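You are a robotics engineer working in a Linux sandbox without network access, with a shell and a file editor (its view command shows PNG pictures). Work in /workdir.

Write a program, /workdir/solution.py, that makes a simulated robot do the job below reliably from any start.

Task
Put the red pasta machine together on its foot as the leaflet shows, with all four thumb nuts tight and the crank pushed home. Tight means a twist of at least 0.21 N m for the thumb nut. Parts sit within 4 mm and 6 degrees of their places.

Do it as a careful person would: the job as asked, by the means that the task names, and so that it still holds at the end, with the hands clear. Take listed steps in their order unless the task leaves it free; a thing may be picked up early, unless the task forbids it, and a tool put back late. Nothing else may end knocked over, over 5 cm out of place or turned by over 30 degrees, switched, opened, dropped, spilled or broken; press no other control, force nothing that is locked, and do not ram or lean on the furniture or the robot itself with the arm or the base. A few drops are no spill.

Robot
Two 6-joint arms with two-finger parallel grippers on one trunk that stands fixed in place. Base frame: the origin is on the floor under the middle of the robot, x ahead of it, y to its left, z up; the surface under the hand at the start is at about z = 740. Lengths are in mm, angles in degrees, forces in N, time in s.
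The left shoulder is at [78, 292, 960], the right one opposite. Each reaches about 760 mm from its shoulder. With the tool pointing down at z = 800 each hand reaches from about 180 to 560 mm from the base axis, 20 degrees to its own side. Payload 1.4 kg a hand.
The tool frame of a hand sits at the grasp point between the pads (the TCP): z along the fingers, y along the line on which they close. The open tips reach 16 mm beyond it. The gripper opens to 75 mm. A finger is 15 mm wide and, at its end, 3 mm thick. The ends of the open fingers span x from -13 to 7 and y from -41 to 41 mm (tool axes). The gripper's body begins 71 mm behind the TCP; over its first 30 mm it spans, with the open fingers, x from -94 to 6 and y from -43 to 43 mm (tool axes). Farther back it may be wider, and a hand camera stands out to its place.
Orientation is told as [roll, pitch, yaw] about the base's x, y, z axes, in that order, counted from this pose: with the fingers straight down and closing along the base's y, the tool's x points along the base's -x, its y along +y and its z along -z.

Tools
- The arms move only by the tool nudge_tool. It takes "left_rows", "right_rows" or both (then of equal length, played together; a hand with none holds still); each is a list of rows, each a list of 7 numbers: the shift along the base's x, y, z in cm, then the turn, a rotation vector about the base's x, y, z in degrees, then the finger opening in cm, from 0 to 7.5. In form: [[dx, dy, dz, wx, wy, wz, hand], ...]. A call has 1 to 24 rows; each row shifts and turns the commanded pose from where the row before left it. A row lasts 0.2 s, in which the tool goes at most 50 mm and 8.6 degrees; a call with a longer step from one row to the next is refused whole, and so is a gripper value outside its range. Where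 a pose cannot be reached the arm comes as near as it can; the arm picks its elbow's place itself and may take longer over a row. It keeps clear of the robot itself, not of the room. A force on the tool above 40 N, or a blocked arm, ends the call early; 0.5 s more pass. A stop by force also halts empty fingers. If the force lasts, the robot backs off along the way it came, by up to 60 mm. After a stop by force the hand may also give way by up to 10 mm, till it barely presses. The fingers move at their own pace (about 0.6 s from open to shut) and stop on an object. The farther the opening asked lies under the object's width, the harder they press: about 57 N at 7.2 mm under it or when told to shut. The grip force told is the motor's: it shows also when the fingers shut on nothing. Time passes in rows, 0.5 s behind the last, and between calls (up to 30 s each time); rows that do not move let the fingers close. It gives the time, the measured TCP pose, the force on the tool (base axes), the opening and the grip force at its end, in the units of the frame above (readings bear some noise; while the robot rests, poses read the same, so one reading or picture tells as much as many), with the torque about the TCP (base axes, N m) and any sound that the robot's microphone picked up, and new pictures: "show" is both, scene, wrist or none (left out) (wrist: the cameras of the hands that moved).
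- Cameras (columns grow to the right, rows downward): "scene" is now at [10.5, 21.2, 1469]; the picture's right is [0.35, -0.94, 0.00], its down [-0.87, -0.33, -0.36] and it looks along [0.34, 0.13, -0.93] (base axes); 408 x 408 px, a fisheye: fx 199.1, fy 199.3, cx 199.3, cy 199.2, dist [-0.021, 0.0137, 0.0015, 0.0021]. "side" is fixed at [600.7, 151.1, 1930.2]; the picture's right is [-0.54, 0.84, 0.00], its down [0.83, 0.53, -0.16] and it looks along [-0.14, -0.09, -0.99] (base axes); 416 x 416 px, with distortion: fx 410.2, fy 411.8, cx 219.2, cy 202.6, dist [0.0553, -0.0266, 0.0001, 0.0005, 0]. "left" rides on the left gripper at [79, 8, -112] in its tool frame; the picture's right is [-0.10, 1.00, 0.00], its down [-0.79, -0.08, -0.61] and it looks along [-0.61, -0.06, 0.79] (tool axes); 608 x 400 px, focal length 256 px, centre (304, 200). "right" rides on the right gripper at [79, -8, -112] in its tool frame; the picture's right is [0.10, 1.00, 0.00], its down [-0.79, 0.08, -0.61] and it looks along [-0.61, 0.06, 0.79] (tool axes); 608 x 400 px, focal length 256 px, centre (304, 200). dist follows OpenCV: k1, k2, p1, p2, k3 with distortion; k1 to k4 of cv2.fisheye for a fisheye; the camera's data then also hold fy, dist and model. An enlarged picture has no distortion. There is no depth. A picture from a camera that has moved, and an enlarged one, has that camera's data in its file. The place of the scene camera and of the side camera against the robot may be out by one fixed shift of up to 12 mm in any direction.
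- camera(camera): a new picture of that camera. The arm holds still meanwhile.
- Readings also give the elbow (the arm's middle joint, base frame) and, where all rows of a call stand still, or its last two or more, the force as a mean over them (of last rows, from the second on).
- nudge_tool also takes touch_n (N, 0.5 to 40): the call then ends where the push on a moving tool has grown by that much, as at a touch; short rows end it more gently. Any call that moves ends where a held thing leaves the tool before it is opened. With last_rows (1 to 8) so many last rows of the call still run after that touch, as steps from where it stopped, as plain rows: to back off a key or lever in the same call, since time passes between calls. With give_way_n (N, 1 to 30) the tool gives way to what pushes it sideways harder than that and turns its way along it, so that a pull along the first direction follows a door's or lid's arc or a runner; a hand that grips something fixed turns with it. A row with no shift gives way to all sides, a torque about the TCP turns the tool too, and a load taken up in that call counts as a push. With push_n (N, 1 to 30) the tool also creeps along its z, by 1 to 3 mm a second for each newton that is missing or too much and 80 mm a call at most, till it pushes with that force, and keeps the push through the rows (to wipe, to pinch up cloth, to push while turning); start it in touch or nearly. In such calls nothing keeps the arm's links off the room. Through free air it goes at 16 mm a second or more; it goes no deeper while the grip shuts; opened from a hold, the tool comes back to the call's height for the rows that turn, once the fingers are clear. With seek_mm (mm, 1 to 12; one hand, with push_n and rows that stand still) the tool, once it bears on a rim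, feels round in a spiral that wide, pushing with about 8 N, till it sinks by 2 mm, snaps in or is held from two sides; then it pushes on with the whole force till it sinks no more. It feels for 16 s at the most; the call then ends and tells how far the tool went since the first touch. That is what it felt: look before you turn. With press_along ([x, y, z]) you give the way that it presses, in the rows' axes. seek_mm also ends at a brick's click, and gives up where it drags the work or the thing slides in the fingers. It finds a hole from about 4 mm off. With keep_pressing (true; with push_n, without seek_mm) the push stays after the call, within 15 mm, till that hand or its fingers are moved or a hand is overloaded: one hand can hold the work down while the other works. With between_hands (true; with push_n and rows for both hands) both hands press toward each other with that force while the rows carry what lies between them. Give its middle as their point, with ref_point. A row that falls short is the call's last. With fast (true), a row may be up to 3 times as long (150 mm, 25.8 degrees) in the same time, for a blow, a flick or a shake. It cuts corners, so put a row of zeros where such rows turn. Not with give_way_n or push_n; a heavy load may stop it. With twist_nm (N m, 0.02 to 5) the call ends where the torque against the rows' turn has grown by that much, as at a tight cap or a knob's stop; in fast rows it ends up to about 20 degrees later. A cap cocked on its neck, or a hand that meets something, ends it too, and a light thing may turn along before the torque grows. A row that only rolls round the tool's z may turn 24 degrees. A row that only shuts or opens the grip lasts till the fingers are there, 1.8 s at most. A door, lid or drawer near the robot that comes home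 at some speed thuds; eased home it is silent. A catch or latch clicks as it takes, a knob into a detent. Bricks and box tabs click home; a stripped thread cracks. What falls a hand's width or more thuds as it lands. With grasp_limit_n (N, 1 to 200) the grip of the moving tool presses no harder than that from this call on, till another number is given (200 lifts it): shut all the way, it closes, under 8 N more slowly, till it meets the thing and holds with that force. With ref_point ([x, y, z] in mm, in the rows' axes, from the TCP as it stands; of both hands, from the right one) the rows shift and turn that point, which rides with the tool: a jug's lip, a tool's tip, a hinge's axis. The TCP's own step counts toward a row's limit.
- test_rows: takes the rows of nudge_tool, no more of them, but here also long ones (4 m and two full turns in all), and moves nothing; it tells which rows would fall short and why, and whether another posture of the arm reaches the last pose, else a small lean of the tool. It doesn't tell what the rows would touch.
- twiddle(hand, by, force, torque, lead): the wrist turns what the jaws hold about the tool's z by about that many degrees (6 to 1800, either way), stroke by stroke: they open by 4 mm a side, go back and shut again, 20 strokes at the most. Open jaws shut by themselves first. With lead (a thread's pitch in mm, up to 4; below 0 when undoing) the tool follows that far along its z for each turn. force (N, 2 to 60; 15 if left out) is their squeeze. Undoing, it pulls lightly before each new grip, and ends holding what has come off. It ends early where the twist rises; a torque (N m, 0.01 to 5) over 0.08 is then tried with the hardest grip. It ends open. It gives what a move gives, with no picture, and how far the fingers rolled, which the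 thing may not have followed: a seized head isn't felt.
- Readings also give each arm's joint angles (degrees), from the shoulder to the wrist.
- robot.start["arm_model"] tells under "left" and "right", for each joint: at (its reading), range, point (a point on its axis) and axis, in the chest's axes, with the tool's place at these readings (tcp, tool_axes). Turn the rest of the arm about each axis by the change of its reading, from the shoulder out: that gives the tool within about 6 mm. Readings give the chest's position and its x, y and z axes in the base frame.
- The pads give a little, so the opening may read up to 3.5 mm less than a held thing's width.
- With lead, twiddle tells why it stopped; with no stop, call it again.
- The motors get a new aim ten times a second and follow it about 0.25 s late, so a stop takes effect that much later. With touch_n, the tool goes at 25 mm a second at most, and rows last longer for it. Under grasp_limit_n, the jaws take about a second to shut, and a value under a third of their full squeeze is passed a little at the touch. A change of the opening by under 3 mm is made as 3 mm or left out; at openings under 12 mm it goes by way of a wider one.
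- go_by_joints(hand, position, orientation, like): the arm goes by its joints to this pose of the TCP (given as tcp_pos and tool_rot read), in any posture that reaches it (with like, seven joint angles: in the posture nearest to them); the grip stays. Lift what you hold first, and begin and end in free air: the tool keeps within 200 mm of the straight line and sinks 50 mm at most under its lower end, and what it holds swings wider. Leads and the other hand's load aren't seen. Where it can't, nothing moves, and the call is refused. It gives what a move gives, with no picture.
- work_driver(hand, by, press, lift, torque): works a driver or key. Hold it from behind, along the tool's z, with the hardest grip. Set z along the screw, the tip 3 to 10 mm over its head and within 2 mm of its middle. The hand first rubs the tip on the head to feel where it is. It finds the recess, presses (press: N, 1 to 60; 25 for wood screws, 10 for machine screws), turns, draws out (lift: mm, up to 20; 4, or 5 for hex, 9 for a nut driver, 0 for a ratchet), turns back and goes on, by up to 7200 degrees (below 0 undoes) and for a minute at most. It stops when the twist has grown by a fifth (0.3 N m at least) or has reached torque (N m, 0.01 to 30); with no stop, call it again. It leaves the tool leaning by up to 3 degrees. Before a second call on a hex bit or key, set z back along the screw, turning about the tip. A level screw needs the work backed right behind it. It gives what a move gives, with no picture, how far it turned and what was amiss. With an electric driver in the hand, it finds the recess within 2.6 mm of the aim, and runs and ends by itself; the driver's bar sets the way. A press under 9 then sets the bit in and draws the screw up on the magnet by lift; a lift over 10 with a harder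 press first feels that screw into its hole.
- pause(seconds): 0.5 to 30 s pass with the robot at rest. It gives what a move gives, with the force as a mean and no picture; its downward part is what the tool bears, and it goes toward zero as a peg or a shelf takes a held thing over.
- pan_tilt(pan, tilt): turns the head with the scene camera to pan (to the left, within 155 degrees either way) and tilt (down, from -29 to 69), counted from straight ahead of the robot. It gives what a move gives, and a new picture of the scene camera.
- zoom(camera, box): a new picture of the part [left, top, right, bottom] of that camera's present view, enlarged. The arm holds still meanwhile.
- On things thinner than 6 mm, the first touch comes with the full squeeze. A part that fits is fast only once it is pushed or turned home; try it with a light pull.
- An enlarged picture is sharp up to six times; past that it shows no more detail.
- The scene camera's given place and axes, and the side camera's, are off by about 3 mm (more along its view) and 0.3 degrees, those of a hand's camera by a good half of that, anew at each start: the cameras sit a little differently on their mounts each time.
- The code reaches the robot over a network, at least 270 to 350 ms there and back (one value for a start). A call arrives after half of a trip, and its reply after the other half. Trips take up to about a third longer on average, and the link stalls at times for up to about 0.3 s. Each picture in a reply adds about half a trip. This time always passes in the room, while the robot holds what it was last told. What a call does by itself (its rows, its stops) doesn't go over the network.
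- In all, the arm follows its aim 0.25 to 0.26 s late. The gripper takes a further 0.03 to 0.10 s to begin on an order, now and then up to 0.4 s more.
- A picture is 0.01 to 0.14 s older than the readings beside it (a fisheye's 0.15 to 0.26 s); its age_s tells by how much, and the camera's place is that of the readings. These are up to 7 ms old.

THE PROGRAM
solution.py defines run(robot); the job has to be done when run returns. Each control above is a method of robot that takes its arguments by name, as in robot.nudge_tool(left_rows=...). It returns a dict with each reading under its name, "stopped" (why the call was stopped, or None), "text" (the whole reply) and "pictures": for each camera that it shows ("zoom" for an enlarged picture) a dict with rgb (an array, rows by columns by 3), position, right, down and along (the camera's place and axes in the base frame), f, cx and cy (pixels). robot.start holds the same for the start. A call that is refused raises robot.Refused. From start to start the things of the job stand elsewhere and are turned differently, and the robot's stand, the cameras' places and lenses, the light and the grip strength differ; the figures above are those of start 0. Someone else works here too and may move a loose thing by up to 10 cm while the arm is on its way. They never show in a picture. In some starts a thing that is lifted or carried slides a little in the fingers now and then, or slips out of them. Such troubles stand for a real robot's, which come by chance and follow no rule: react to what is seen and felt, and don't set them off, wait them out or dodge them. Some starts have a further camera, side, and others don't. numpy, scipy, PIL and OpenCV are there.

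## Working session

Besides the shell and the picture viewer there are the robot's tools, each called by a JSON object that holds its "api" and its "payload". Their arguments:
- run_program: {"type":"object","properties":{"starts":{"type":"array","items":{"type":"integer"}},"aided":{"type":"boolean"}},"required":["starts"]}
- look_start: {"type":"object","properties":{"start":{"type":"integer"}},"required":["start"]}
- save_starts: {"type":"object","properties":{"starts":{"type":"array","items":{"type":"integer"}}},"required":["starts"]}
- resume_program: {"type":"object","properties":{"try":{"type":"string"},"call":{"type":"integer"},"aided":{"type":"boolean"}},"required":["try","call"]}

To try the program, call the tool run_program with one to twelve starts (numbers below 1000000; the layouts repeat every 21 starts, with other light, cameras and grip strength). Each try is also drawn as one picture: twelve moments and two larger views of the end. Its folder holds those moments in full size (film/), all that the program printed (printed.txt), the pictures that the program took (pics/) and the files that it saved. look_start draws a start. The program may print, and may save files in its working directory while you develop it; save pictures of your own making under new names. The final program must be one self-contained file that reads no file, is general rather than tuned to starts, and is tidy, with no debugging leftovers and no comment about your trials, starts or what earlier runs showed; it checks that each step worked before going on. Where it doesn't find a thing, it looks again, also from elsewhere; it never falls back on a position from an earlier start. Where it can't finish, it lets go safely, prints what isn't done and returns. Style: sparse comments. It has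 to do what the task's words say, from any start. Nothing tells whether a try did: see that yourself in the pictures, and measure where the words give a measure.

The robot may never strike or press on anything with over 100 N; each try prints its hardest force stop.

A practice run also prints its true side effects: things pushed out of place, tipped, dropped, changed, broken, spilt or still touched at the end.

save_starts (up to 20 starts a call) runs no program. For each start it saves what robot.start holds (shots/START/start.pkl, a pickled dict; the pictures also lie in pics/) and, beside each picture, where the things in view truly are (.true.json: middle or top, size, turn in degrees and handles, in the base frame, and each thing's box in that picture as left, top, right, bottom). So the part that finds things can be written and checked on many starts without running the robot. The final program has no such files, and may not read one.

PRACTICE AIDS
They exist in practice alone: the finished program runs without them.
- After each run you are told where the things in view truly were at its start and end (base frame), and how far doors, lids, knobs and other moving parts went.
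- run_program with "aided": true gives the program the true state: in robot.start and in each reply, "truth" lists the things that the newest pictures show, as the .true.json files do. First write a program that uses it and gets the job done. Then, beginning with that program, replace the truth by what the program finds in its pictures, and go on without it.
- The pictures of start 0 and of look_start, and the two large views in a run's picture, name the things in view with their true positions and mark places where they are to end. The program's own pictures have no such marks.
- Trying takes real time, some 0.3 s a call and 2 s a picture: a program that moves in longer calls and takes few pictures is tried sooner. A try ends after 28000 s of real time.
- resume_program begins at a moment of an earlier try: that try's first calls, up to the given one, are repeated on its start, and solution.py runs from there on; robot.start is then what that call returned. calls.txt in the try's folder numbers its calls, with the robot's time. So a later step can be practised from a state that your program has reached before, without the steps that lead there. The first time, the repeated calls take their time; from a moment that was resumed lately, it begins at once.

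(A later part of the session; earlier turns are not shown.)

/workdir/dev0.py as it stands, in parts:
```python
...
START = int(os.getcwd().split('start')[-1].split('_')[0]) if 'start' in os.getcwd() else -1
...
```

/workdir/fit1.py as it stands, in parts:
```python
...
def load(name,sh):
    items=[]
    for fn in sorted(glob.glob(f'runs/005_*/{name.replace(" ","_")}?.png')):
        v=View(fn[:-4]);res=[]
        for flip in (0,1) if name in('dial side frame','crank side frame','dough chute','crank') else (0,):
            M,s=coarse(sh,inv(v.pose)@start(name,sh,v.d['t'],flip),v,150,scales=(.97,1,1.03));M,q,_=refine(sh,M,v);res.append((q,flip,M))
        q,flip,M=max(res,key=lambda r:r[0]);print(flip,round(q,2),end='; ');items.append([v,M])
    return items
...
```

```bash
cd /workdir; cat src/c_parts.py src/d_arm.py
```

```text
# ---------------------------------------------------------------- the machine

STUD_X, STUD_Y, STUD_TOP = 43.0, 87.0, 104.4
FRAME_TOP, YOKE_TOP, ROLLER_X, FOOT_HEIGHT = 62.0, 94.0, 13.5, 48.0
BOTH = (-1, 1)


def foot_shape():
    pieces = [box((-59.8, 59.8), (-101.7, 101.7), (-6.5, 0), STEEL),
              box((-83, 83), (-104, 104), (-FOOT_HEIGHT, -6.5), WOOD)]
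    for a in BOTH:
        pieces.append(box((a * 27.9, a * 31.6), (-55, 55), (0, 4), STEEL))
        for b in BOTH:
            pieces.append(lathe((a * STUD_X, b * STUD_Y, 0), [(0, 2.9), (101.4, 2.9), (STUD_TOP, 1)], 2, STEEL))
            pieces.append(lathe((a * 73, b * 80, 0), [(-6.5, 3.8), (-5.7, 3.8)], 2, STEEL))
    return Shape(pieces)


def frame_shape(boss_radius, boss_material):
    lines = loop(ring((0, 23, 30), 5.4, 1), (0, 1, 0)) if boss_material == STEEL else []
    for s in BOTH:
        a, b, c, d = s * 1.4, s * 25.6, s * 10.75, s * 16.25
        rim = [(c, -11), (c, -7.6), (a, -7.6), (a, 7.6), (b, 7.6), (b, -7.6), (d, -7.6), (d, -11)]
        lines += loop([(*p, FRAME_TOP) for p in rim], UP, False) + loop(ring((s * STUD_X, 0, FRAME_TOP), 3.6, 2), UP)
        lines += loop([(c, -11, FRAME_TOP), (c, -11, 34), (d, -11, 34), (d, -11, FRAME_TOP)], (0, -1, 0), False)
    return Shape([box((-55, 55), (-11, 11), (0, FRAME_TOP), RED),
                  lathe((0, 0, 30), [(11, boss_radius), (23, boss_radius)], 1, boss_material)], lines)


def yoke_shape():
    pieces = [box((-55, 55), (-11, 11), (21, 31.8), RED), lathe((0, 0, 0), [(31.8, 3), (38, 3), (41, 1.6)], 2, STEEL)]
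    pieces += [box((s * 26.7, s * 55), (-11, 11), (0, 21), RED) for s in BOTH]
    return Shape(pieces, [e for s in BOTH for e in loop(ring((s * STUD_X, 0, 31.8), 3.6, 2), UP)])


def bearing_shape():
    pieces = [box((-11.5, 11.5), (-7, 7), (0, 11.2), BRASS)]
    for s in BOTH:
        prong = [(5.55, 11.2), (11.5, 11.2), (11.5, 30), (7.55, 30), (5.55, 26.8)]
        for outline in (prong, [(5.55, 11.2), (5.55, 14.5), (2.2, 11.2)]):
            pieces.append(prism([(s * x, z) for x, z in outline], (-7, 7), 1, BRASS))
    return Shape(pieces, step=1.2)


def hopper_shape():
    pieces, lines = [], []
    for s in BOTH:
        pieces += [prism([(s * 15.9, 0), (s * 13.25, 0), (s * 25.65, 34.4), (s * 28.3, 34.4)], (-67.8, 67.8), 1, PALE),
                   prism([(15.9, 0), (-15.9, 0), (-28.3, 34.4), (28.3, 34.4)], (s * 67.8, s * 71), 1, PALE),
                   box((-9.9, 9.9), (s * 71, s * 96.8), (0, 3.6), PALE)]
        lines += loop(ring((0, s * STUD_Y, 3.6), 3.85, 2), UP)
    return Shape(pieces, lines)


def crank_shape():
    return Shape([lathe((0, 0, 0), [(0, 4), (20.4, 4), (21.4, 3)], 1, STEEL),
                  lathe((0, 0, 0), [(-14, 9), (-13, 10), (-1, 10), (0, 9)], 1, STEEL),
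                  box((-5.6, 5.6), (-9.9, -5.2), (-63, -8), STEEL),
                  lathe((0, 0, -58.4), [(-9.9, 6.6), (-12.9, 9.6), (-59.6, 9.6), (-64.6, 5.6)], 1, BROWN)], step=1.5)


SHAPES = {
    'foot': foot_shape(),
    'dial frame': frame_shape(16, BLACK),
    'crank frame': frame_shape(11, STEEL),
    'chute': Shape([prism([(-26, 0), (26, 0), (26, 35.5), (-26, 10)], (-74.5, 74.5), 1, PALE)]),
    'scraper': Shape([box((-2, 2), (-83, 83), (0, 11.2), BLUE), box((-2, 2), (-73, 73), (11.2, 15), BLUE)], step=1.5),
    'bearing': bearing_shape(),
    'roller': Shape([lathe((0, 0, 0), [(-h, r), (h, r)], 1, STEEL, 32) for h, r in ((74, 12.5), (93, 4.9))]),
    'yoke': yoke_shape(),
    'nut': Shape([lathe((0, 0, 0), [(4.7, 14), (17, 14)], 2, BLACK, 12), lathe((0, 0, 0), [(0, 8), (4.7, 8)], 2, BLACK)],
                 loop(ring((0, 0, 17), 3.3, 2), UP), step=1.2),
    'hopper': hopper_shape(),
    'crank': crank_shape(),
}


# ---------------------------------------------------------------- the gripper

# Along a finger: z, the x of its sloping edge, and how far its inner and outer face lie from the pad's plane.
FINGER = np.array([(16, -6, 0, 2.8), (-5, -25, 0.7, 7.3), (-38, -65, 1.9, 18.5), (-64, -94, 2.8, 28)])
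FINGER_EDGE = 6.0
FINGERS = {s: Shape([Piece([(x, s * y, z) for z, far, *faces in pair for x in (FINGER_EDGE, far) for y in faces], BLACK)
                     for pair in zip(FINGER, FINGER[1:])], step=1.5) for s in BOTH}
RAIL = Shape([box((-94, 7), (-46, 46), (-90, -62), BLACK)], step=20)


class Thing:
    def __init__(self, kind, place, shape=None):
        self.kind, self.place, self.shape = kind, place, shape or SHAPES[kind]
        self.fitted = False

    def body(self):
        return self.shape, self.place

    def middle(self):
        return apply(self.place, self.shape.middle)


# ---------------------------------------------------------------- kinematics

SIDES = {'left': 1, 'right': -1}
DOWN = np.diag([-1.0, 1.0, -1.0])
TOOL = pose(DOWN, (-44, 0, -166.3))
JOINT_LOW = np.array([-148.0, -88, 22, -87, 3, -118])
JOINT_HIGH = np.array([173.0, 118, 174, 87, 177, 118])
STIFFNESS = np.radians([80.0, 80, 80, 10, 10, 10])
LINK_WEIGHTS = [(1, (0, 0, 132), 13.7), (2, (122, 0, 55), 9.8), (3, (0, 0, -40), 4.4), (4, (0, 0, 0), 3.9),
                (6, (-30, 0, -110), 6.9)]


def hinge(axis, degrees, at):
    a = np.radians(degrees)
    i, j = (axis + 1) % 3, (axis + 2) % 3
    m = np.tile(pose(EYE, at), np.shape(a) + (1, 1))
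    m[..., i, i] = m[..., j, j] = np.cos(a)
    m[..., j, i], m[..., i, j] = np.sin(a), -np.sin(a)
    return m


def chain(side, q):
    """The frames of the six links and of the tool, for one posture or an array of them."""
    q = np.moveaxis(np.asarray(q, float), -1, 0)
    steps = [hinge(2, -side * q[0], (60, 300 * side, 960)), hinge(1, q[1], (20, 0, 0)), hinge(1, q[2] - 90, (0, 0, 264)),
             hinge(1, q[3] - 90, (245, 0, 60)), hinge(0, side * (q[4] - 90), (0, 0, -74)),
             hinge(2, side * q[5], (0, 0, 0)), TOOL]
    return list(itertools.accumulate(steps, np.matmul))


def solve(side, tool):
    """Joint angles for one tool pose or an array of them; nan out of reach."""
    flange = tool @ inv(TOOL)
    x, y, z = np.moveaxis(flange[..., :3, 3] - (60, 300 * side, 960), -1, 0)
    heading = np.degrees(np.arctan2(y, x))
    m = hinge(2, -heading, (0, 0, 0)) @ flange
    pitch = np.arctan2(m[..., 0, 2], m[..., 2, 2])
    roll, yaw = np.arcsin(np.clip(-m[..., 1, 2], -1, 1)), np.arctan2(m[..., 1, 0], m[..., 1, 1])
    out, up = np.hypot(x, y) - 20 + 74 * np.sin(pitch), z + 74 * np.cos(pitch)
    upper, fore = 264, np.hypot(245, 60)
    with np.errstate(invalid='ignore'):
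        bend = np.arccos((out ** 2 + up ** 2 - upper ** 2 - fore ** 2) / (2 * upper * fore))
    shoulder = np.arctan2(out, up) - np.arctan2(fore * np.sin(bend), upper + fore * np.cos(bend))
    elbow = bend + np.arctan2(60, 245)
    return np.stack([-side * heading, *np.degrees([shoulder, elbow, pitch + np.pi - shoulder - elbow]),
                     90 + side * np.degrees(roll), side * np.degrees(yaw)], -1)


def jacobian(side, q, point):
    """The twist of a point that rides with the tool, per degree of each joint."""
    links = chain(side, q)
    axes = np.array([m[:3, k] * s for m, k, s in zip(links, (2, 1, 1, 1, 0, 2), (-side, 1, 1, 1, side, side))])
    return np.c_[np.radians(np.cross(axes, point - np.array([m[:3, 3] for m in links[:6]]))), axes].T


def torques(side, q, point, force):
    return np.degrees(jacobian(side, q, point)[:3].T @ force) / 1000


def slack(q):
    """How many degrees the nearest joint has left; negative out of reach."""
    return np.nan_to_num(np.minimum(q - JOINT_LOW, JOINT_HIGH - q).min(-1), nan=-99)


def picture_place(picture):
    u, _, v = np.linalg.svd(np.array([picture['right'], picture['down'], picture['along']], float).T)
    return pose(u @ v, picture['position'])


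# ---------------------------------------------------------------- an arm

class Trouble(Exception):
    """A step did not work out."""


class Arm:
    """Moves one arm against its friction and keeps track of how far its readings are from the truth."""

    # The error holds: joint offsets, shift of the base, twist of the camera, passing joint errors (play and flex).
    ERROR_SIGMAS = np.r_[1.5, 2.5, 2.5, 2.5, 1.5, 1.5, 8, 8, 5, 2, 2, 2, 0.25, 0.25, 0.25, [0.15] * 6]
    LEAST_STEP = np.array([0.06, 0.15, 0.35, 0.1, 0.06, 0.08])

    def __init__(self, robot, name):
        self.robot, self.name, self.side = robot, name, SIDES[name]
        self.error, self.error_cov = np.zeros(21), np.diag(self.ERROR_SIGMAS ** 2)
        self.command = self.read_tool(robot.start)
        self.mount = inv(self.command) @ picture_place(robot.start['pictures'][name])
        self.q = solve(self.side, self.command)
        self.width = self.opening = min(75.0, robot.start[name + '_gripper_width'])
        self.bias, self.extra_band = np.array([0, -0.1, -0.3, 0, 0, 0]), np.zeros(6)
        self.held = self.in_hand = self.stopped = None
        self.weight, self.force = 0.0, np.zeros(3)

    def read_tool(self, reply):
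        turn = Rotation.from_euler('xyz', reply[self.name + '_tool_rot'], degrees=True).as_matrix()
        return pose(turn @ DOWN, reply[self.name + '_tcp_pos'])

    def links(self, q=None, error=None):
        q, error = self.q if q is None else q, self.error if error is None else error
        shift = pose(EYE, error[6:9])
        return [shift @ m for m in chain(self.side, q + error[:6] + error[15:])]

    def tool(self, q=None):
        return self.links(q)[6]

    def camera(self, q=None, error=None):
        error = self.error if error is None else error
        return self.links(q, error)[6] @ nudged(self.mount, error[9:15])

    def joints(self, tool):
        return solve(self.side, pose(EYE, -self.error[6:9]) @ tool) - self.error[:6] - self.error[15:]

    def jacobian(self, point, q=None):
        q = self.q if q is None else q
        return jacobian(self.side, q + self.error[:6], point - self.error[6:9])

    def note_joints(self, q):
        moved = np.abs(q - self.q)
        fade = np.r_[np.ones(15), np.exp(-moved.max() / 25) * np.ones(6)]
        noise = np.r_[np.zeros(15), 0.15 ** 2 * (1 - fade[15:] ** 2) + 0.1 ** 2 * np.minimum(moved / 0.5, 1) + 0.02 ** 2]
        self.error = self.error * fade
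        self.error_cov = self.error_cov * np.outer(fade, fade) + np.diag(noise)
        self.q = q
        self.carry()

    def carry(self):
        if self.held:
            self.held.place = self.tool() @ self.in_hand

    def camera_sensitivity(self, point):
        """How each part of the error moves a point that rides with the camera."""
        now = self.camera()
        return lever(point - now[:3, 3]) @ np.array([offset(self.camera(error=self.error + 0.01 * e), now) / 0.01
                                                    for e in np.eye(21)]).T

    def learn(self, sensitivity, twist, information):
        gain = self.error_cov @ sensitivity.T @ np.linalg.solve(
            information @ sensitivity @ self.error_cov @ sensitivity.T + np.eye(len(twist)), information)
        self.error = self.error + gain @ twist
        self.error_cov = self.error_cov - gain @ sensitivity @ self.error_cov
        self.error_cov = (self.error_cov + self.error_cov.T) / 2
        self.carry()

    def band(self, q):
        """How far a joint's aim has to lead before it moves."""
        links = chain(self.side, q)
        load = sum(w * norm((apply(links[k], at) - links[1][:3, 3])[:2]) for k, at, w in LINK_WEIGHTS) / 1000
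        return np.array([0.38, 0.16 * (load + 0.5 * self.weight), 1.0, 1.25, 1.0, 0.95]) + self.extra_band

    def rest_aim(self, q, force=(0, 0, 0), point=None):
        """The aim that holds the arm and its load at q, pressing with a force at a point of the tool."""
        tool = chain(self.side, q)[6]
        lead = torques(self.side, q, tool[:3, 3] if point is None else apply(tool, point), np.asarray(force, float))
        if self.held:
            lead = lead + torques(self.side, q, apply(tool @ self.in_hand, self.held.shape.middle), self.weight * UP)
        return q + self.bias + lead / STIFFNESS

    def send(self, aims, openings=None, **options):
        """Plays joint aims, one a row, cut into rows that the robot takes."""
        rows, ends, last = [], [], self.command
        for i, aim in enumerate(aims):
            self.opening = float(np.clip(self.opening if openings is None else openings[i], 0, 75))
            step = offset(chain(self.side, np.clip(aim, JOINT_LOW, JOINT_HIGH))[6], last)
            count = int(max(norm(step[:3]) / 49, norm(step[3:]) / 8.4)) + 1
            for _ in range(count):
                last = nudged(last, step / count)
                rows.append([*map(float, step / count / (10, 10, 10, 1, 1, 1)), self.opening / 10])
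                ends.append(last)
        for i in range(0, len(rows), 24):
            reply = self.robot.nudge_tool(**{self.name + '_rows': rows[i:i + 24]}, **options)
            self.take(reply, ends[i:i + 24][-1])
            if self.stopped:
                break

    def take(self, reply, command):
        tool = self.read_tool(reply)
        self.stopped, self.text = reply['stopped'], reply['text']
        self.command = tool if self.stopped else command
        self.width, self.force = reply[self.name + '_gripper_width'], np.array(reply[self.name + '_contact_force'])
        q = solve(self.side, tool)
        self.note_joints(q if np.isfinite(q).all() else np.delete(reply[self.name + '_joint angles'], 2))

    def leads(self, path):
        """For each waypoint, the way that each joint is being driven: -1, 0 or 1."""
        reached, way, ways = self.q.copy(), np.zeros(6), []
        for i, q in enumerate(path):
            ahead = path[min(i + 2, len(path) - 1)] - reached
            turning = (np.abs(ahead) > self.LEAST_STEP) & (np.sign(ahead) == np.sign(q - reached))
            way = np.where(turning, np.sign(ahead), way)
            reached = np.where((q - reached) * way > 0, q, reached)
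            ways.append(way)
        return ways

    def follow(self, path, opening=None, free=True, force=(0, 0, 0), point=None, relax=True):
        """Runs through joint waypoints, one a row. In free air it learns from where the joints come to rest."""
        start, ways = self.q, self.leads(path)
        aims = [self.rest_aim(q, force, point) + way * self.band(q) for q, way in zip(path, ways)]
        aims += aims[-1:] * 2 + ([self.rest_aim(path[-1], force, point)] if relax else [])
        self.send(aims, None if opening is None else [opening] * len(aims))
        if free and not self.stopped:
            short = np.clip(path[-1] - self.q, -1.2, 1.2)
            driven = (ways[-1] != 0) & ((np.abs(self.q - start) > 0.25) | (short * ways[-1] > 0.3))
            self.bias = self.bias + 0.25 * short * driven
            self.extra_band = np.clip(self.extra_band + 0.1 * short * ways[-1] * driven, -0.5, 1.2)

    def sweep(self, a, b, stride=40.0):
        """Joint waypoints from a to b, at most a stride apart at the tool."""
        tools = chain(self.side, np.linspace(a, b, 9))[6]
        steps = np.array([offset(m, n) for m, n in zip(tools[1:], tools)])
        count = int(8 * max(norm(steps[:, :3], axis=1).max(), 5.5 * norm(steps[:, 3:], axis=1).max()) / stride) + 1
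        return list(np.linspace(a, b, count + 1)[1:])

    def line(self, goal, stride=15.0, start=None):
        """Joint waypoints along the straight line to a tool pose."""
        start = self.tool() if start is None else start
        step = offset(goal, start)
        count = int(max(norm(step[:3]), 4 * norm(step[3:])) / stride) + 1
        path = self.joints(np.array([nudged(start, step * (i + 1) / count) for i in range(count)]))
        if slack(path).min() < -1:
            raise Trouble('out of reach')
        return list(path)

    def grip(self, opening, force=None):
        aim = solve(self.side, self.command)
        self.send([aim] * 2, [opening] * 2, **({} if force is None else {'grasp_limit_n': force}))

    def gripper(self, tool=None, width=None):
        tool, width = self.tool() if tool is None else tool, self.width if width is None else width
        return [(FINGERS[s], tool @ pose(EYE, (0, s * width / 2, 0))) for s in BOTH] + [(RAIL, tool)]
```

```bash
cd /workdir; cat dev0.py e9.py fit0.py truth.py mont.py
```

```text
# ---- development helpers (not part of the final program)
import os, pickle, time
np.set_printoptions(precision=1, suppress=True, linewidth=200)
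LOG = open('log.txt', 'w')
def log(*a): print(*a, file=LOG, flush=True)
START = int(os.getcwd().split('start')[-1].split('_')[0]) if 'start' in os.getcwd() else -1
def keep(name, picture, **k):
    cv2.imwrite(name + '.png', picture['rgb'][:, :, ::-1]); pickle.dump({**{a: b for a, b in picture.items() if a != 'rgb'}, **k}, open(name + '.pkl', 'wb'))
PARK = np.array([-8.0, -25, 108, 75, 90, 0])
ALOFT = np.array([-6.0, -25, 100, 25, 90, 0])
def to_pixel(c, P):
    v = apply(inv(picture_place(c)), P); r = np.hypot(v[..., 0], v[..., 1]) + 1e-9
    if c.get('model') == 'fisheye':
        t = np.arctan2(r, v[..., 2]); k = c['dist']; t = t * (1 + k[0] * t**2 + k[1] * t**4 + k[2] * t**6 + k[3] * t**8)
    else: t = r / v[..., 2]
    return np.stack([c['cx'] + c['f'] * t * v[..., 0] / r, c['cy'] + c.get('fy', c['f']) * t * v[..., 1] / r], -1)
def go(a, q, stride=40, **k):
    a.follow(a.sweep(a.q, q, stride), **k); log(a.name, 'miss', (a.q - q).round(2).tolist(), 'mm', a.tool()[:3, 3] - a.tool(q)[:3, 3], 'bias', a.bias.round(2).tolist(), 'band+', a.extra_band.round(2).tolist(), a.stopped)
def run(robot):
    A = {h: Arm(robot, h) for h in SIDES}
    for a in A.values():
        go(a, np.r_[a.q[0] * .7, PARK[1:]]); go(a, ALOFT)
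    c = robot.pan_tilt(pan=0, tilt=55)['pictures']['scene']; keep('scene', c)
    u = to_pixel(c, np.array([(x, y, 740.) for x in (200, 500, 850) for y in (-720, 0, 720)])); lo, hi = u.min(0), u.max(0); log(lo, hi)
    n = np.ceil((hi - lo - 8) / 72).astype(int)
    for i, y in enumerate(np.linspace(lo[1], hi[1] - 80, n[1])):
        for j, x in enumerate(np.linspace(lo[0], hi[0] - 80, n[0])):
            keep(f'tile{i}{j}', robot.zoom(camera='scene', box=[float(x), float(y), float(x + 80), float(y + 80)])['pictures']['zoom'])
    for a in A.values():
        go(a, PARK); keep(f'fingers_{a.name}', robot.zoom(camera=a.name, box=[152, 110, 456, 310])['pictures']['zoom'], tool=a.read_tool(robot.start), mount=a.mount, w=a.width)
        if START % 3 == 0:
            for k, (p, lean, yaw) in enumerate([((400, 120, 980), 10, 10), ((430, 90, 960), 25, -70), ((450, 60, 970), 30, 60)]):
                s = a.side; q = a.joints(pose(rz(-35 * s) @ ry(-lean) @ rz(yaw * s) @ DOWN, np.array(p) * (1, s, 1))); log(q, slack(q))
                if slack(q) > 2:
                    go(a, q); keep(f'cal_{a.name}{k}', robot.zoom(camera=a.name, box=[0, 0, 608, 400])['pictures']['zoom'], mount=a.mount, w=a.width)
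            go(a, PARK)
    if START == 19:
        a = A['right']; rec = []; R = rz(30) @ ry(-20) @ DOWN
        go(a, a.joints(pose(R, (340, -140, 900))), opening=0); go(a, a.joints(pose(R, (340, -140, 785))), 15)
        def step(p):
            aim = a.joints(pose(R, p)); a.send([aim] * 2); r = robot.pause(seconds=.5)
            rec.append((np.array(p), aim, a.q, a.tool()[:3, 3], np.array(r['right_contact_force']), np.array(r['right_wrist_torque']), a.stopped)); pickle.dump(rec, open('press.pkl', 'wb'))
        for z in list(range(780, 690, -5)) + list(range(690, 736, 5)): step((340, -140, z))
        for d in list(range(0, 41, 5)) + list(range(35, -1, -5)): step((340 - d * .5, -140 + d * .866, 725))
        log(a.text)
        go(a, a.joints(pose(R, (340, -140, 900)))); go(a, PARK)
from models0 import *
import pickle,glob
np.set_printoptions(precision=2,suppress=True,linewidth=160)
class View:
        s.d=d=pickle.load(open(path+'.pkl','rb'));s.bgr=cv2.imread(path+'.png');s.path=path
        R=np.array([d['right'],d['down'],d['along']]).T;u,_,v=np.linalg.svd(R);s.pose=pose(u@v,d['position']);s.f=d['f'];s.c=np.array([d['cx'],d['cy']])-.5
        s.im=cv2.GaussianBlur(np.sqrt(s.bgr.astype(np.float32)/255),(0,0),.7)
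    def proj(s,P): return s.f*P[...,:2]/P[...,2:]+s.c
    def back(s,uv,z):
        r=s.pose[:3,:3]@np.r_[(np.array(uv)-s.c)/s.f,1];return s.pose[:3,3]+r*(z-s.pose[2,3])/r[2]
def edges(sh,M,v):
    o=inv(M)[:3,3];to=o-sh.at;a,b=(to*sh.n1).sum(1)>0,(to*sh.n2).sum(1)>0
    i=np.flatnonzero(np.where(sh.crease,a|b,a!=b));d=norm(to[i],axis=1)
    dep,_=sh.cast(o,-to[i]/d[:,None]);i=i[dep>d-.6]
    P=apply(M,sh.at[i]);u=v.proj(P);t=v.proj(P+sh.tangent[i]@M[:3,:3].T*.1)-u
    ok=(u>3).all(1)&(u<np.array(v.bgr.shape[1::-1])-4).all(1)&(norm(t,axis=1)>.02*v.f/P[:,2]);t=unit(t)
    return i[ok],P[ok],u[ok],np.c_[t[:,1],-t[:,0]][ok]
def profile(v,u,n,R):
    s=np.arange(-R-1,R+2);t=np.c_[-n[:,1],n[:,0]];c=0
    for k in(-1.5,0,1.5):
        g=(u[:,None]+n[:,None]*s[:,None]+k*t[:,None]).astype(np.float32);c=c+cv2.remap(v.im,g[...,0],g[...,1],cv2.INTER_LINEAR,borderMode=cv2.BORDER_REPLICATE)/3
    return norm(c[:,2:]-c[:,:-2],axis=2)
def peaks(g,K=3):
    R=g.shape[1]//2;m=np.where((g[:,1:-1]>g[:,2:])&(g[:,1:-1]>=g[:,:-2]),g[:,1:-1],0);j=np.argsort(-m,1)[:,:K];r=np.arange(len(g))[:,None]
    a,b,c=g[r,j],g[r,j+1],g[r,j+2];s=m[r,j]
    return j+1-R+np.clip(.5*(a-c)/(a-2*b+c-1e-9),-.5,.5),s**2/(s**2+.03**2)
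def jac(v,P,n,c):
    g=np.c_[n*v.f/P[:,2:],-(n*P[:,:2]).sum(1)*v.f/P[:,2]**2];return np.c_[g,np.radians(np.cross(P-c,g))]
def coarse(sh,M,v,rad,turns=(-4,-2,0,2,4),scales=(1,)):
    k=3;im=cv2.resize(v.im,None,fx=1/k,fy=1/k,interpolation=cv2.INTER_AREA);gx=cv2.Sobel(im,-1,1,0);gy=cv2.Sobel(im,-1,0,1)
    a=(gx*gx-gy*gy).sum(2);b=(2*gx*gy).sum(2);m=np.hypot(a,b)+.15**2;F=cv2.GaussianBlur(np.dstack([a/m,b/m]),(0,0),.8);r=rad//k
    F=cv2.copyMakeBorder(F,r,r,r,r,cv2.BORDER_CONSTANT);best=(-1e9,)
    c=apply(M,sh.middle)
    for t in turns:
      for sc in scales:
        N=nudged(M,np.r_[c*(sc-1),M[:3,2]*t if sh.radius<150 else unit(c)*t],c);i,P,u,n=edges(sh,N,v);K=np.zeros((*im.shape[:2],2),np.float32);w=((u+.5)/k-.5).round().astype(int).clip(0,np.array(im.shape[1::-1])-1)
        np.add.at(K,(w[:,1],w[:,0]),np.c_[n[:,0]**2-n[:,1]**2,2*n[:,0]*n[:,1]]*sh.length[i,None]);S=cv2.matchTemplate(F,K,cv2.TM_CCORR)/sh.length[i].sum();_,s,_,l=cv2.minMaxLoc(S)
        if s>best[0]: best=(s,N,(np.array(l)-r)*k)
    s,N,d=best;c=apply(N,sh.middle);c2=np.r_[(v.proj(c)+d-v.c)/v.f,1];ax=np.cross(unit(c),unit(c2))
    return nudged(N,np.r_[0,0,0,np.degrees(ax)],np.zeros(3)),s
def refine(sh,M,v,Rs=(14,8,5,4)):
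    for R in Rs:
        i,P,u,n=edges(sh,M,v);t,s=peaks(profile(v,u,n,R));c=apply(M,sh.middle);J=jac(v,P,n,c);x=np.zeros(6)
        for sig in np.geomspace(R/2,max(.8,R/6),6):
            e=t-(J@x)[:,None];w=s*np.exp(-.5*(e/sig)**2);w/=w.sum(1,keepdims=True)+.1;W=w.sum(1)
            x=np.linalg.solve(J.T@(J*W[:,None])+np.diag([.01,.01,.01,.3,.3,.3])*sig**2,J.T@(w*t).sum(1))
        M=nudged(M,x,c)
    return M,W.mean(),(i,P,u,n,J,W,(w*t).sum(1)/(W+1e-9))
def draw(sh,M,v,k=1):
    im=cv2.resize(v.bgr,None,fx=k,fy=k,interpolation=cv2.INTER_CUBIC)
    for p in edges(sh,M,v)[2]: cv2.circle(im,tuple(((p+.5)*k*8-4).astype(int)),6,(255,255,0),-1,cv2.LINE_AA,3)
    return im
def dims(f,p,items,free,iters=6,Rs=(8,5)):
    p=dict(p)
    for it in range(iters):
        sh=f(p);D=[]
        for k in free:
            s2=f({**p,k:p[k]+1e-3})
            if len(s2.at)==len(sh.at) and abs(s2.at-sh.at).max()<.01: D.append((s2.at-sh.at)/1e-3);continue
            from scipy.spatial import cKDTree
            d,j=cKDTree(np.c_[s2.at,abs(s2.tangent)]).query(np.c_[sh.at,abs(sh.tangent)]);dd=(s2.at[j]-sh.at);dd-=sh.tangent*(dd*sh.tangent).sum(1)[:,None];dd[norm(dd,axis=1)>.01]=0;D.append(dd/1e-3)
        D=np.array(D);H=np.eye(len(free))*2.;b=np.zeros(len(free));qs=[]
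        for item in items:
            v,M=item;item[1],q,(i,P,u,n,J,W,t)=refine(sh,M,v,Rs if it<iters-2 else (4,));qs.append(q)
            K=np.einsum('kij,ij->ik',D[:,i]@M[:3,:3].T,J[:,:3]);A_=J.T@(J*W[:,None])+np.eye(6)*.01;K=K-J@np.linalg.solve(A_,J.T@(K*W[:,None]))
            H+=K.T@(K*W[:,None]);b+=K.T@(W*t)
        x=np.linalg.solve(H,b)
        for k,d in zip(free,x): p[k]+=d
    print({k:round(float(p[k]),2) for k in free},'last',abs(x).max().round(2),'q',np.array(qs))
    return p
import json,glob,pickle,collections,numpy as np
def truth(s):
    out={}
    for f in glob.glob(f'/workdir/shots/{s}/pics/*.true.json'):
        for t in json.load(open(f))['things']:
            out[(t['name'],tuple(t['centre']))]=t
    return list(out.values())
if __name__=='__main__':
    by=collections.defaultdict(list)
    for s in range(40):
        for t in truth(s): by[t['name']].append((s,t))
    for n,l in by.items():
        print(n,len(l),set(tuple(t['size']) for s,t in l),set(t['tilt'] for s,t in l),set(tuple(t['foot_top_z']) for s,t in l), set(k for s,t in l for k in t))
        c=np.array([t['centre'] for s,t in l]); print('   ',c.min(0),c.max(0))
        print('   ',[(s,int(t['centre'][0]),int(t['centre'][1]),int(t['yaw'])) for s,t in l if s<21 and n not in('brass bearing',)])
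    for s in range(40):
        d=pickle.load(open(f'shots/{s}/start.pkl','rb'))
        print(s,d['left_tcp_pos'],d['right_tcp_pos'],d['head pan, tilt'],d['chest position'],list(d['pictures']),d['pictures']['left']['f'],d['pictures']['scene']['f'],d['pictures']['scene']['rgb'].shape,d['pictures']['left']['rgb'].shape)
import sys,cv2,numpy as np
def mont(files,out,cols=3,scale=1.0,label=True):
    ims=[]
    for f in files:
        im=cv2.imread(f) if isinstance(f,str) else f
        if im is None: continue
        im=cv2.resize(im,None,fx=scale,fy=scale,interpolation=cv2.INTER_CUBIC if scale>1 else cv2.INTER_AREA)
        if label and isinstance(f,str): cv2.putText(im,'/'.join(f.split('/')[-3:]).replace('pics/',''),(3,14),0,0.45,(0,255,255),1)
        ims.append(im)
    h=max(i.shape[0] for i in ims);w=max(i.shape[1] for i in ims)
    rows=(len(ims)+cols-1)//cols
    M=np.zeros((rows*h,cols*w,3),np.uint8)
    for k,i in enumerate(ims): M[k//cols*h:k//cols*h+i.shape[0],k%cols*w:k%cols*w+i.shape[1]]=i
    cv2.imwrite(out,M)
if __name__=='__main__':
    mont(sys.argv[4:],sys.argv[1],int(sys.argv[2]),float(sys.argv[3]))
```

```bash
cd /workdir; ls runs/009_start3 runs/009_start1; cat runs/009_start3/log.txt; cat runs/009_start3/calls.txt | tail -30; python -c "
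import pickle
for n in ['scene','tile00','tile12']:
    print(pickle.load(open('runs/009_start3/'+n+'.pkl','rb')))
"
```

```text
runs/009_start1:
calls.txt
film
film.png
fingers_left.pkl
fingers_left.png
fingers_right.pkl
fingers_right.png
log.txt
pics
printed.txt
scene.pkl
scene.png
solution.py
tile00.pkl
tile00.png
tile01.pkl
tile01.png
tile02.pkl
tile02.png
tile03.pkl
tile03.png
tile04.pkl
tile04.png
tile10.pkl
tile10.png
tile11.pkl
tile11.png
tile12.pkl
tile12.png
tile13.pkl
tile13.png
tile14.pkl
tile14.png

runs/009_start3:
cal_left0.pkl
cal_left0.png
cal_left1.pkl
cal_left1.png
cal_left2.pkl
cal_left2.png
cal_right0.pkl
cal_right0.png
cal_right1.pkl
cal_right1.png
cal_right2.pkl
cal_right2.png
calls.txt
film
film.png
fingers_left.pkl
fingers_left.png
fingers_right.pkl
fingers_right.png
log.txt
pics
printed.txt
scene.pkl
scene.png
solution.py
tile00.pkl
tile00.png
tile01.pkl
tile01.png
tile02.pkl
tile02.png
tile03.pkl
tile03.png
tile04.pkl
tile04.png
tile10.pkl
tile10.png
tile11.pkl
tile11.png
tile12.pkl
tile12.png
tile13.pkl
tile13.png
tile14.pkl
tile14.png
left miss [-0.11, -0.05, -0.4, 0.15, -0.33, -0.07] mm [ 0.5 -0.3  2. ] bias [0.03, -0.09, -0.2, -0.04, 0.08, 0.02] band+ [0.01, -0.01, 0.04, 0.02, -0.03, 0.01] None
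left miss [-0.02, -0.02, -0.28, 0.79, 0.41, -0.26] mm [-1.6  1.3 -0.9] bias [0.03, -0.09, -0.13, -0.24, -0.02, 0.02] band+ [0.01, -0.01, 0.01, 0.09, -0.07, 0.01] None
right miss [-0.37, -0.15, -0.02, 0.08, -0.31, -0.51] mm [-0.7 -0.5  0.5] bias [0.09, -0.06, -0.29, -0.02, 0.08, 0.13] band+ [0.04, -0.02, 0.0, 0.01, -0.03, 0.05] None
right miss [0.21, -0.04, -0.14, 0.27, 0.28, 0.3] mm [-0.6  0.8  0.2] bias [0.04, -0.06, -0.26, -0.09, 0.01, 0.05] band+ [0.02, -0.02, -0.01, 0.04, -0.06, 0.02] None
[ 46.8 155.3] [351.9 276.8]
left miss [0.39, -0.11, 0.55, -0.24, 0.16, 0.64] mm [-0.4 -1.4 -2.2] bias [-0.07, -0.09, -0.27, -0.18, -0.06, -0.14] band+ [0.05, -0.01, -0.04, 0.12, -0.06, -0.06] None
[27.1 26.  71.6 72.5 88.6  2.2] 14.527063052625778
left miss [-0.19, -0.14, 1.21, -1.32, -0.18, -0.24] mm [ 1.3  0.4 -4.4] bias [-0.02, -0.05, -0.57, 0.12, -0.01, -0.08] band+ [0.07, 0.01, 0.08, -0.0, -0.08, -0.03] None
[ 35.2  14.3  96.6  44.   90.1 -69.8] 42.96476449090277
left miss [-0.1, 0.55, -0.56, 0.23, 0.14, -0.04] mm [ 1.9  0.1 -0.8] bias [0.01, -0.19, -0.43, 0.07, -0.05, -0.07] band+ [0.08, 0.06, 0.13, 0.02, -0.09, -0.04] None
[25.6 20.  88.  42.3 85.3 51.8] 44.69432657619046
left miss [0.21, -0.1, -0.37, 0.25, 0.01, -0.19] mm [-0.4 -1.5  2.5] bias [-0.05, -0.16, -0.34, 0.0, -0.05, -0.02] band+ [0.1, 0.07, 0.1, 0.05, -0.09, -0.02] None
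left miss [0.62, -0.52, -0.11, 0.03, 0.08, 0.66] mm [-0.3 -2.4  2.1] bias [-0.2, -0.03, -0.31, -0.0, -0.07, -0.19] band+ [0.16, 0.02, 0.11, 0.04, -0.1, 0.05] None
right miss [0.26, -0.07, 0.15, -0.09, 0.06, 0.15] mm [-0.   0.8 -0.5] bias [-0.03, -0.06, -0.3, -0.07, 0.01, 0.05] band+ [0.04, -0.02, -0.03, 0.04, -0.06, 0.02] None
[27.1 26.  71.6 72.5 88.6  2.2] 14.527063052625778
right miss [0.11, 0.38, -0.16, -0.59, -0.17, 0.35] mm [ 2.2  2.8 -1.7] bias [-0.05, -0.16, -0.26, 0.08, 0.05, -0.04] band+ [0.03, -0.05, -0.04, -0.02, -0.08, -0.01] None
[ 35.2  14.3  96.6  44.   90.1 -69.8] 42.96476449090277
right miss [-0.06, 0.27, -0.11, 0.1, -0.05, 0.07] mm [ 0.2 -0.2 -1.4] bias [-0.04, -0.22, -0.23, 0.06, 0.06, -0.05] band+ [0.04, -0.03, -0.03, -0.01, -0.07, -0.01] None
[25.6 20.  88.  42.3 85.3 51.8] 44.69432657619046
right miss [-0.0, -0.27, 0.09, -0.06, 0.16, -0.37] mm [ 0.  -0.7  1.4] bias [-0.04, -0.15, -0.25, 0.07, 0.02, 0.04] band+ [0.04, 0.0, -0.02, -0.01, -0.06, 0.03] None
right miss [0.44, 0.2, -0.09, -0.21, 0.04, 0.6] mm [1.7 1.6 0. ] bias [-0.15, -0.2, -0.23, 0.13, 0.01, -0.11] band+ [0.08, 0.02, -0.01, 0.01, -0.06, 0.09] None
4 12.0 s nudge_tool
5 13.6 s pan_tilt
6 14.2 s zoom
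7 14.8 s zoom
8 15.3 s zoom
9 15.9 s zoom
10 16.4 s zoom
11 17.0 s zoom
12 17.6 s zoom
13 18.1 s zoom
14 18.7 s zoom
15 19.3 s zoom
16 22.8 s nudge_tool
17 23.1 s zoom
18 26.6 s nudge_tool
19 27.1 s zoom
20 31.4 s nudge_tool
21 31.8 s zoom
22 37.3 s nudge_tool
23 37.6 s zoom
24 41.5 s nudge_tool
25 44.8 s nudge_tool
26 45.3 s zoom
27 48.7 s nudge_tool
28 49.0 s zoom
29 53.4 s nudge_tool
30 53.8 s zoom
31 59.2 s nudge_tool
32 59.7 s zoom
33 63.9 s nudge_tool
{'position': array([3.3000e+01, 1.0000e-01, 1.4858e+03]), 'right': array([ 6.e-04, -1.e+00,  0.e+00]), 'down': array([-8.193e-01, -5.000e-04, -5.733e-01]), 'along': array([ 5.733e-01,  3.000e-04, -8.193e-01]), 'f': 199.1, 'cx': 199.3, 'cy': 199.2, 'fy': 199.3, 'dist': array([-0.021 ,  0.0137,  0.0015,  0.0021]), 'model': 'fisheye', 'age_s': 0.188}
{'position': array([3.3000e+01, 1.0000e-01, 1.4858e+03]), 'right': array([ 7.e-04, -1.e+00,  0.e+00]), 'down': array([-8.193e-01, -6.000e-04, -5.734e-01]), 'along': array([ 5.734e-01,  4.000e-04, -8.193e-01]), 'f': 666.0, 'cx': 662.1, 'cy': 221.2, 'age_s': 0.213}
{'position': array([3.3000e+01, 1.0000e-01, 1.4858e+03]), 'right': array([ 7.e-04, -1.e+00,  0.e+00]), 'down': array([-8.193e-01, -6.000e-04, -5.734e-01]), 'along': array([ 5.734e-01,  4.000e-04, -8.193e-01]), 'f': 945.5, 'cx': 203.8, 'cy': 12.2, 'age_s': 0.195}
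```

View /workdir/runs/009_start3/scene.png

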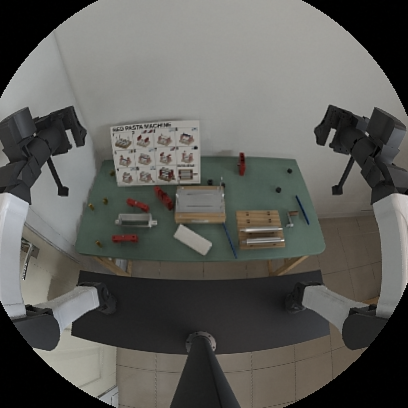

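```bash
cd /workdir; export OMP_NUM_THREADS=1; mkdir -p v; cat > st.py <<'E'
import sys,glob,pickle,cv2,numpy as np
def stitch(d,F=1000):
    T=[(pickle.load(open(f,'rb')),cv2.imread(f[:-3]+'png')) for f in sorted(glob.glob(d+'/tile*.pkl'))]
    ext=np.array([[(-t['cx'])/t['f'],(-t['cy'])/t['f'],(im.shape[1]-t['cx'])/t['f'],(im.shape[0]-t['cy'])/t['f']] for t,im in T])
    lo,hi=ext[:,:2].min(0),ext[:,2:].max(0);W,H=((hi-lo)*F).astype(int);out=np.zeros((H,W,3),np.uint8)
    for t,im in sorted(T,key=lambda a:a[0]['f']):
        k=F/t['f'];M=np.array([[k,0,-(t['cx']-.5)*k-lo[0]*F],[0,k,-(t['cy']-.5)*k-lo[1]*F]])
        w=cv2.warpAffine(im,M,(W,H));m=cv2.warpAffine(np.full(im.shape[:2],255,np.uint8),M,(W,H))==255;out[m]=w[m]
    print([(im.shape,t['f']) for t,im in T])
    return out
if __name__=='__main__':
    cv2.imwrite('v/a.png',stitch(sys.argv[1])[:, 250:-250])
E
python st.py runs/009_start3
```

```text
[((408, 408, 3), 666.0), ((408, 408, 3), 895.3), ((408, 408, 3), 984.3), ((408, 408, 3), 894.1), ((408, 408, 3), 665.3), ((408, 408, 3), 614.2), ((408, 408, 3), 851.3), ((408, 408, 3), 945.5), ((408, 408, 3), 850.2), ((408, 408, 3), 614.2)]
```

View /workdir/v/a.png

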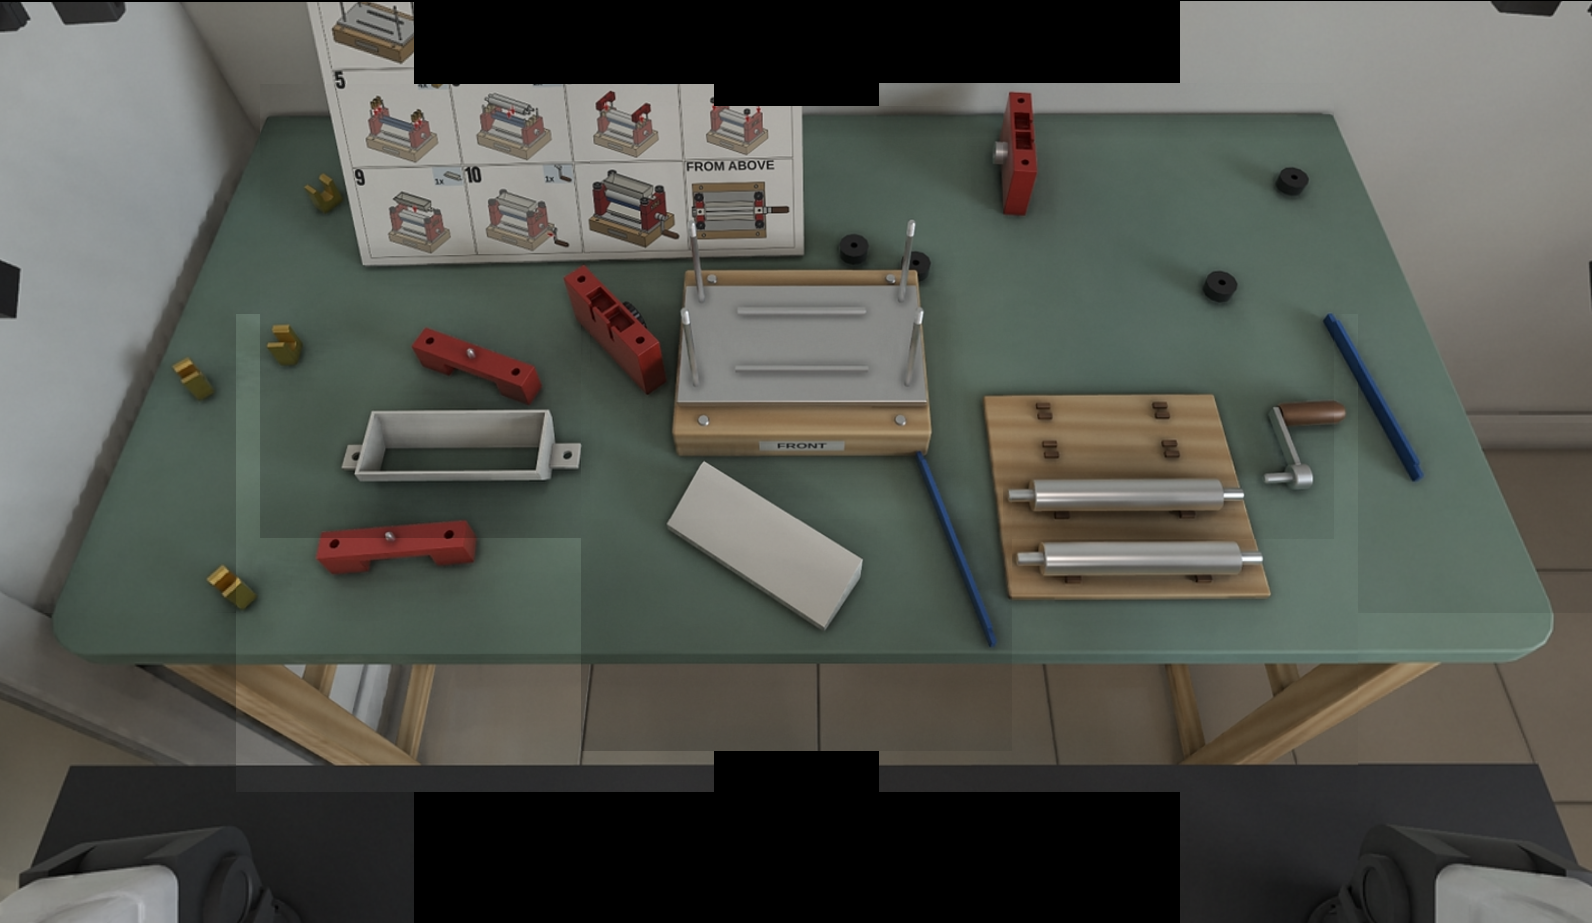

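```bash
cd /workdir; python - <<'E'
s=open('e9.py').read()
s=s[:s.index("    if START == 19:")]
s=s.replace("for x in (200, 500, 850) for y in (-720, 0, 720)","for x in (215, 500, 830) for y in (-680, 0, 680)").replace("START % 3 == 0","START % 7 == 0")
open('e9.py','w').write(s)
E
cat src/*.py dev0.py e9.py > solution.py
```

```text
(no output)
```

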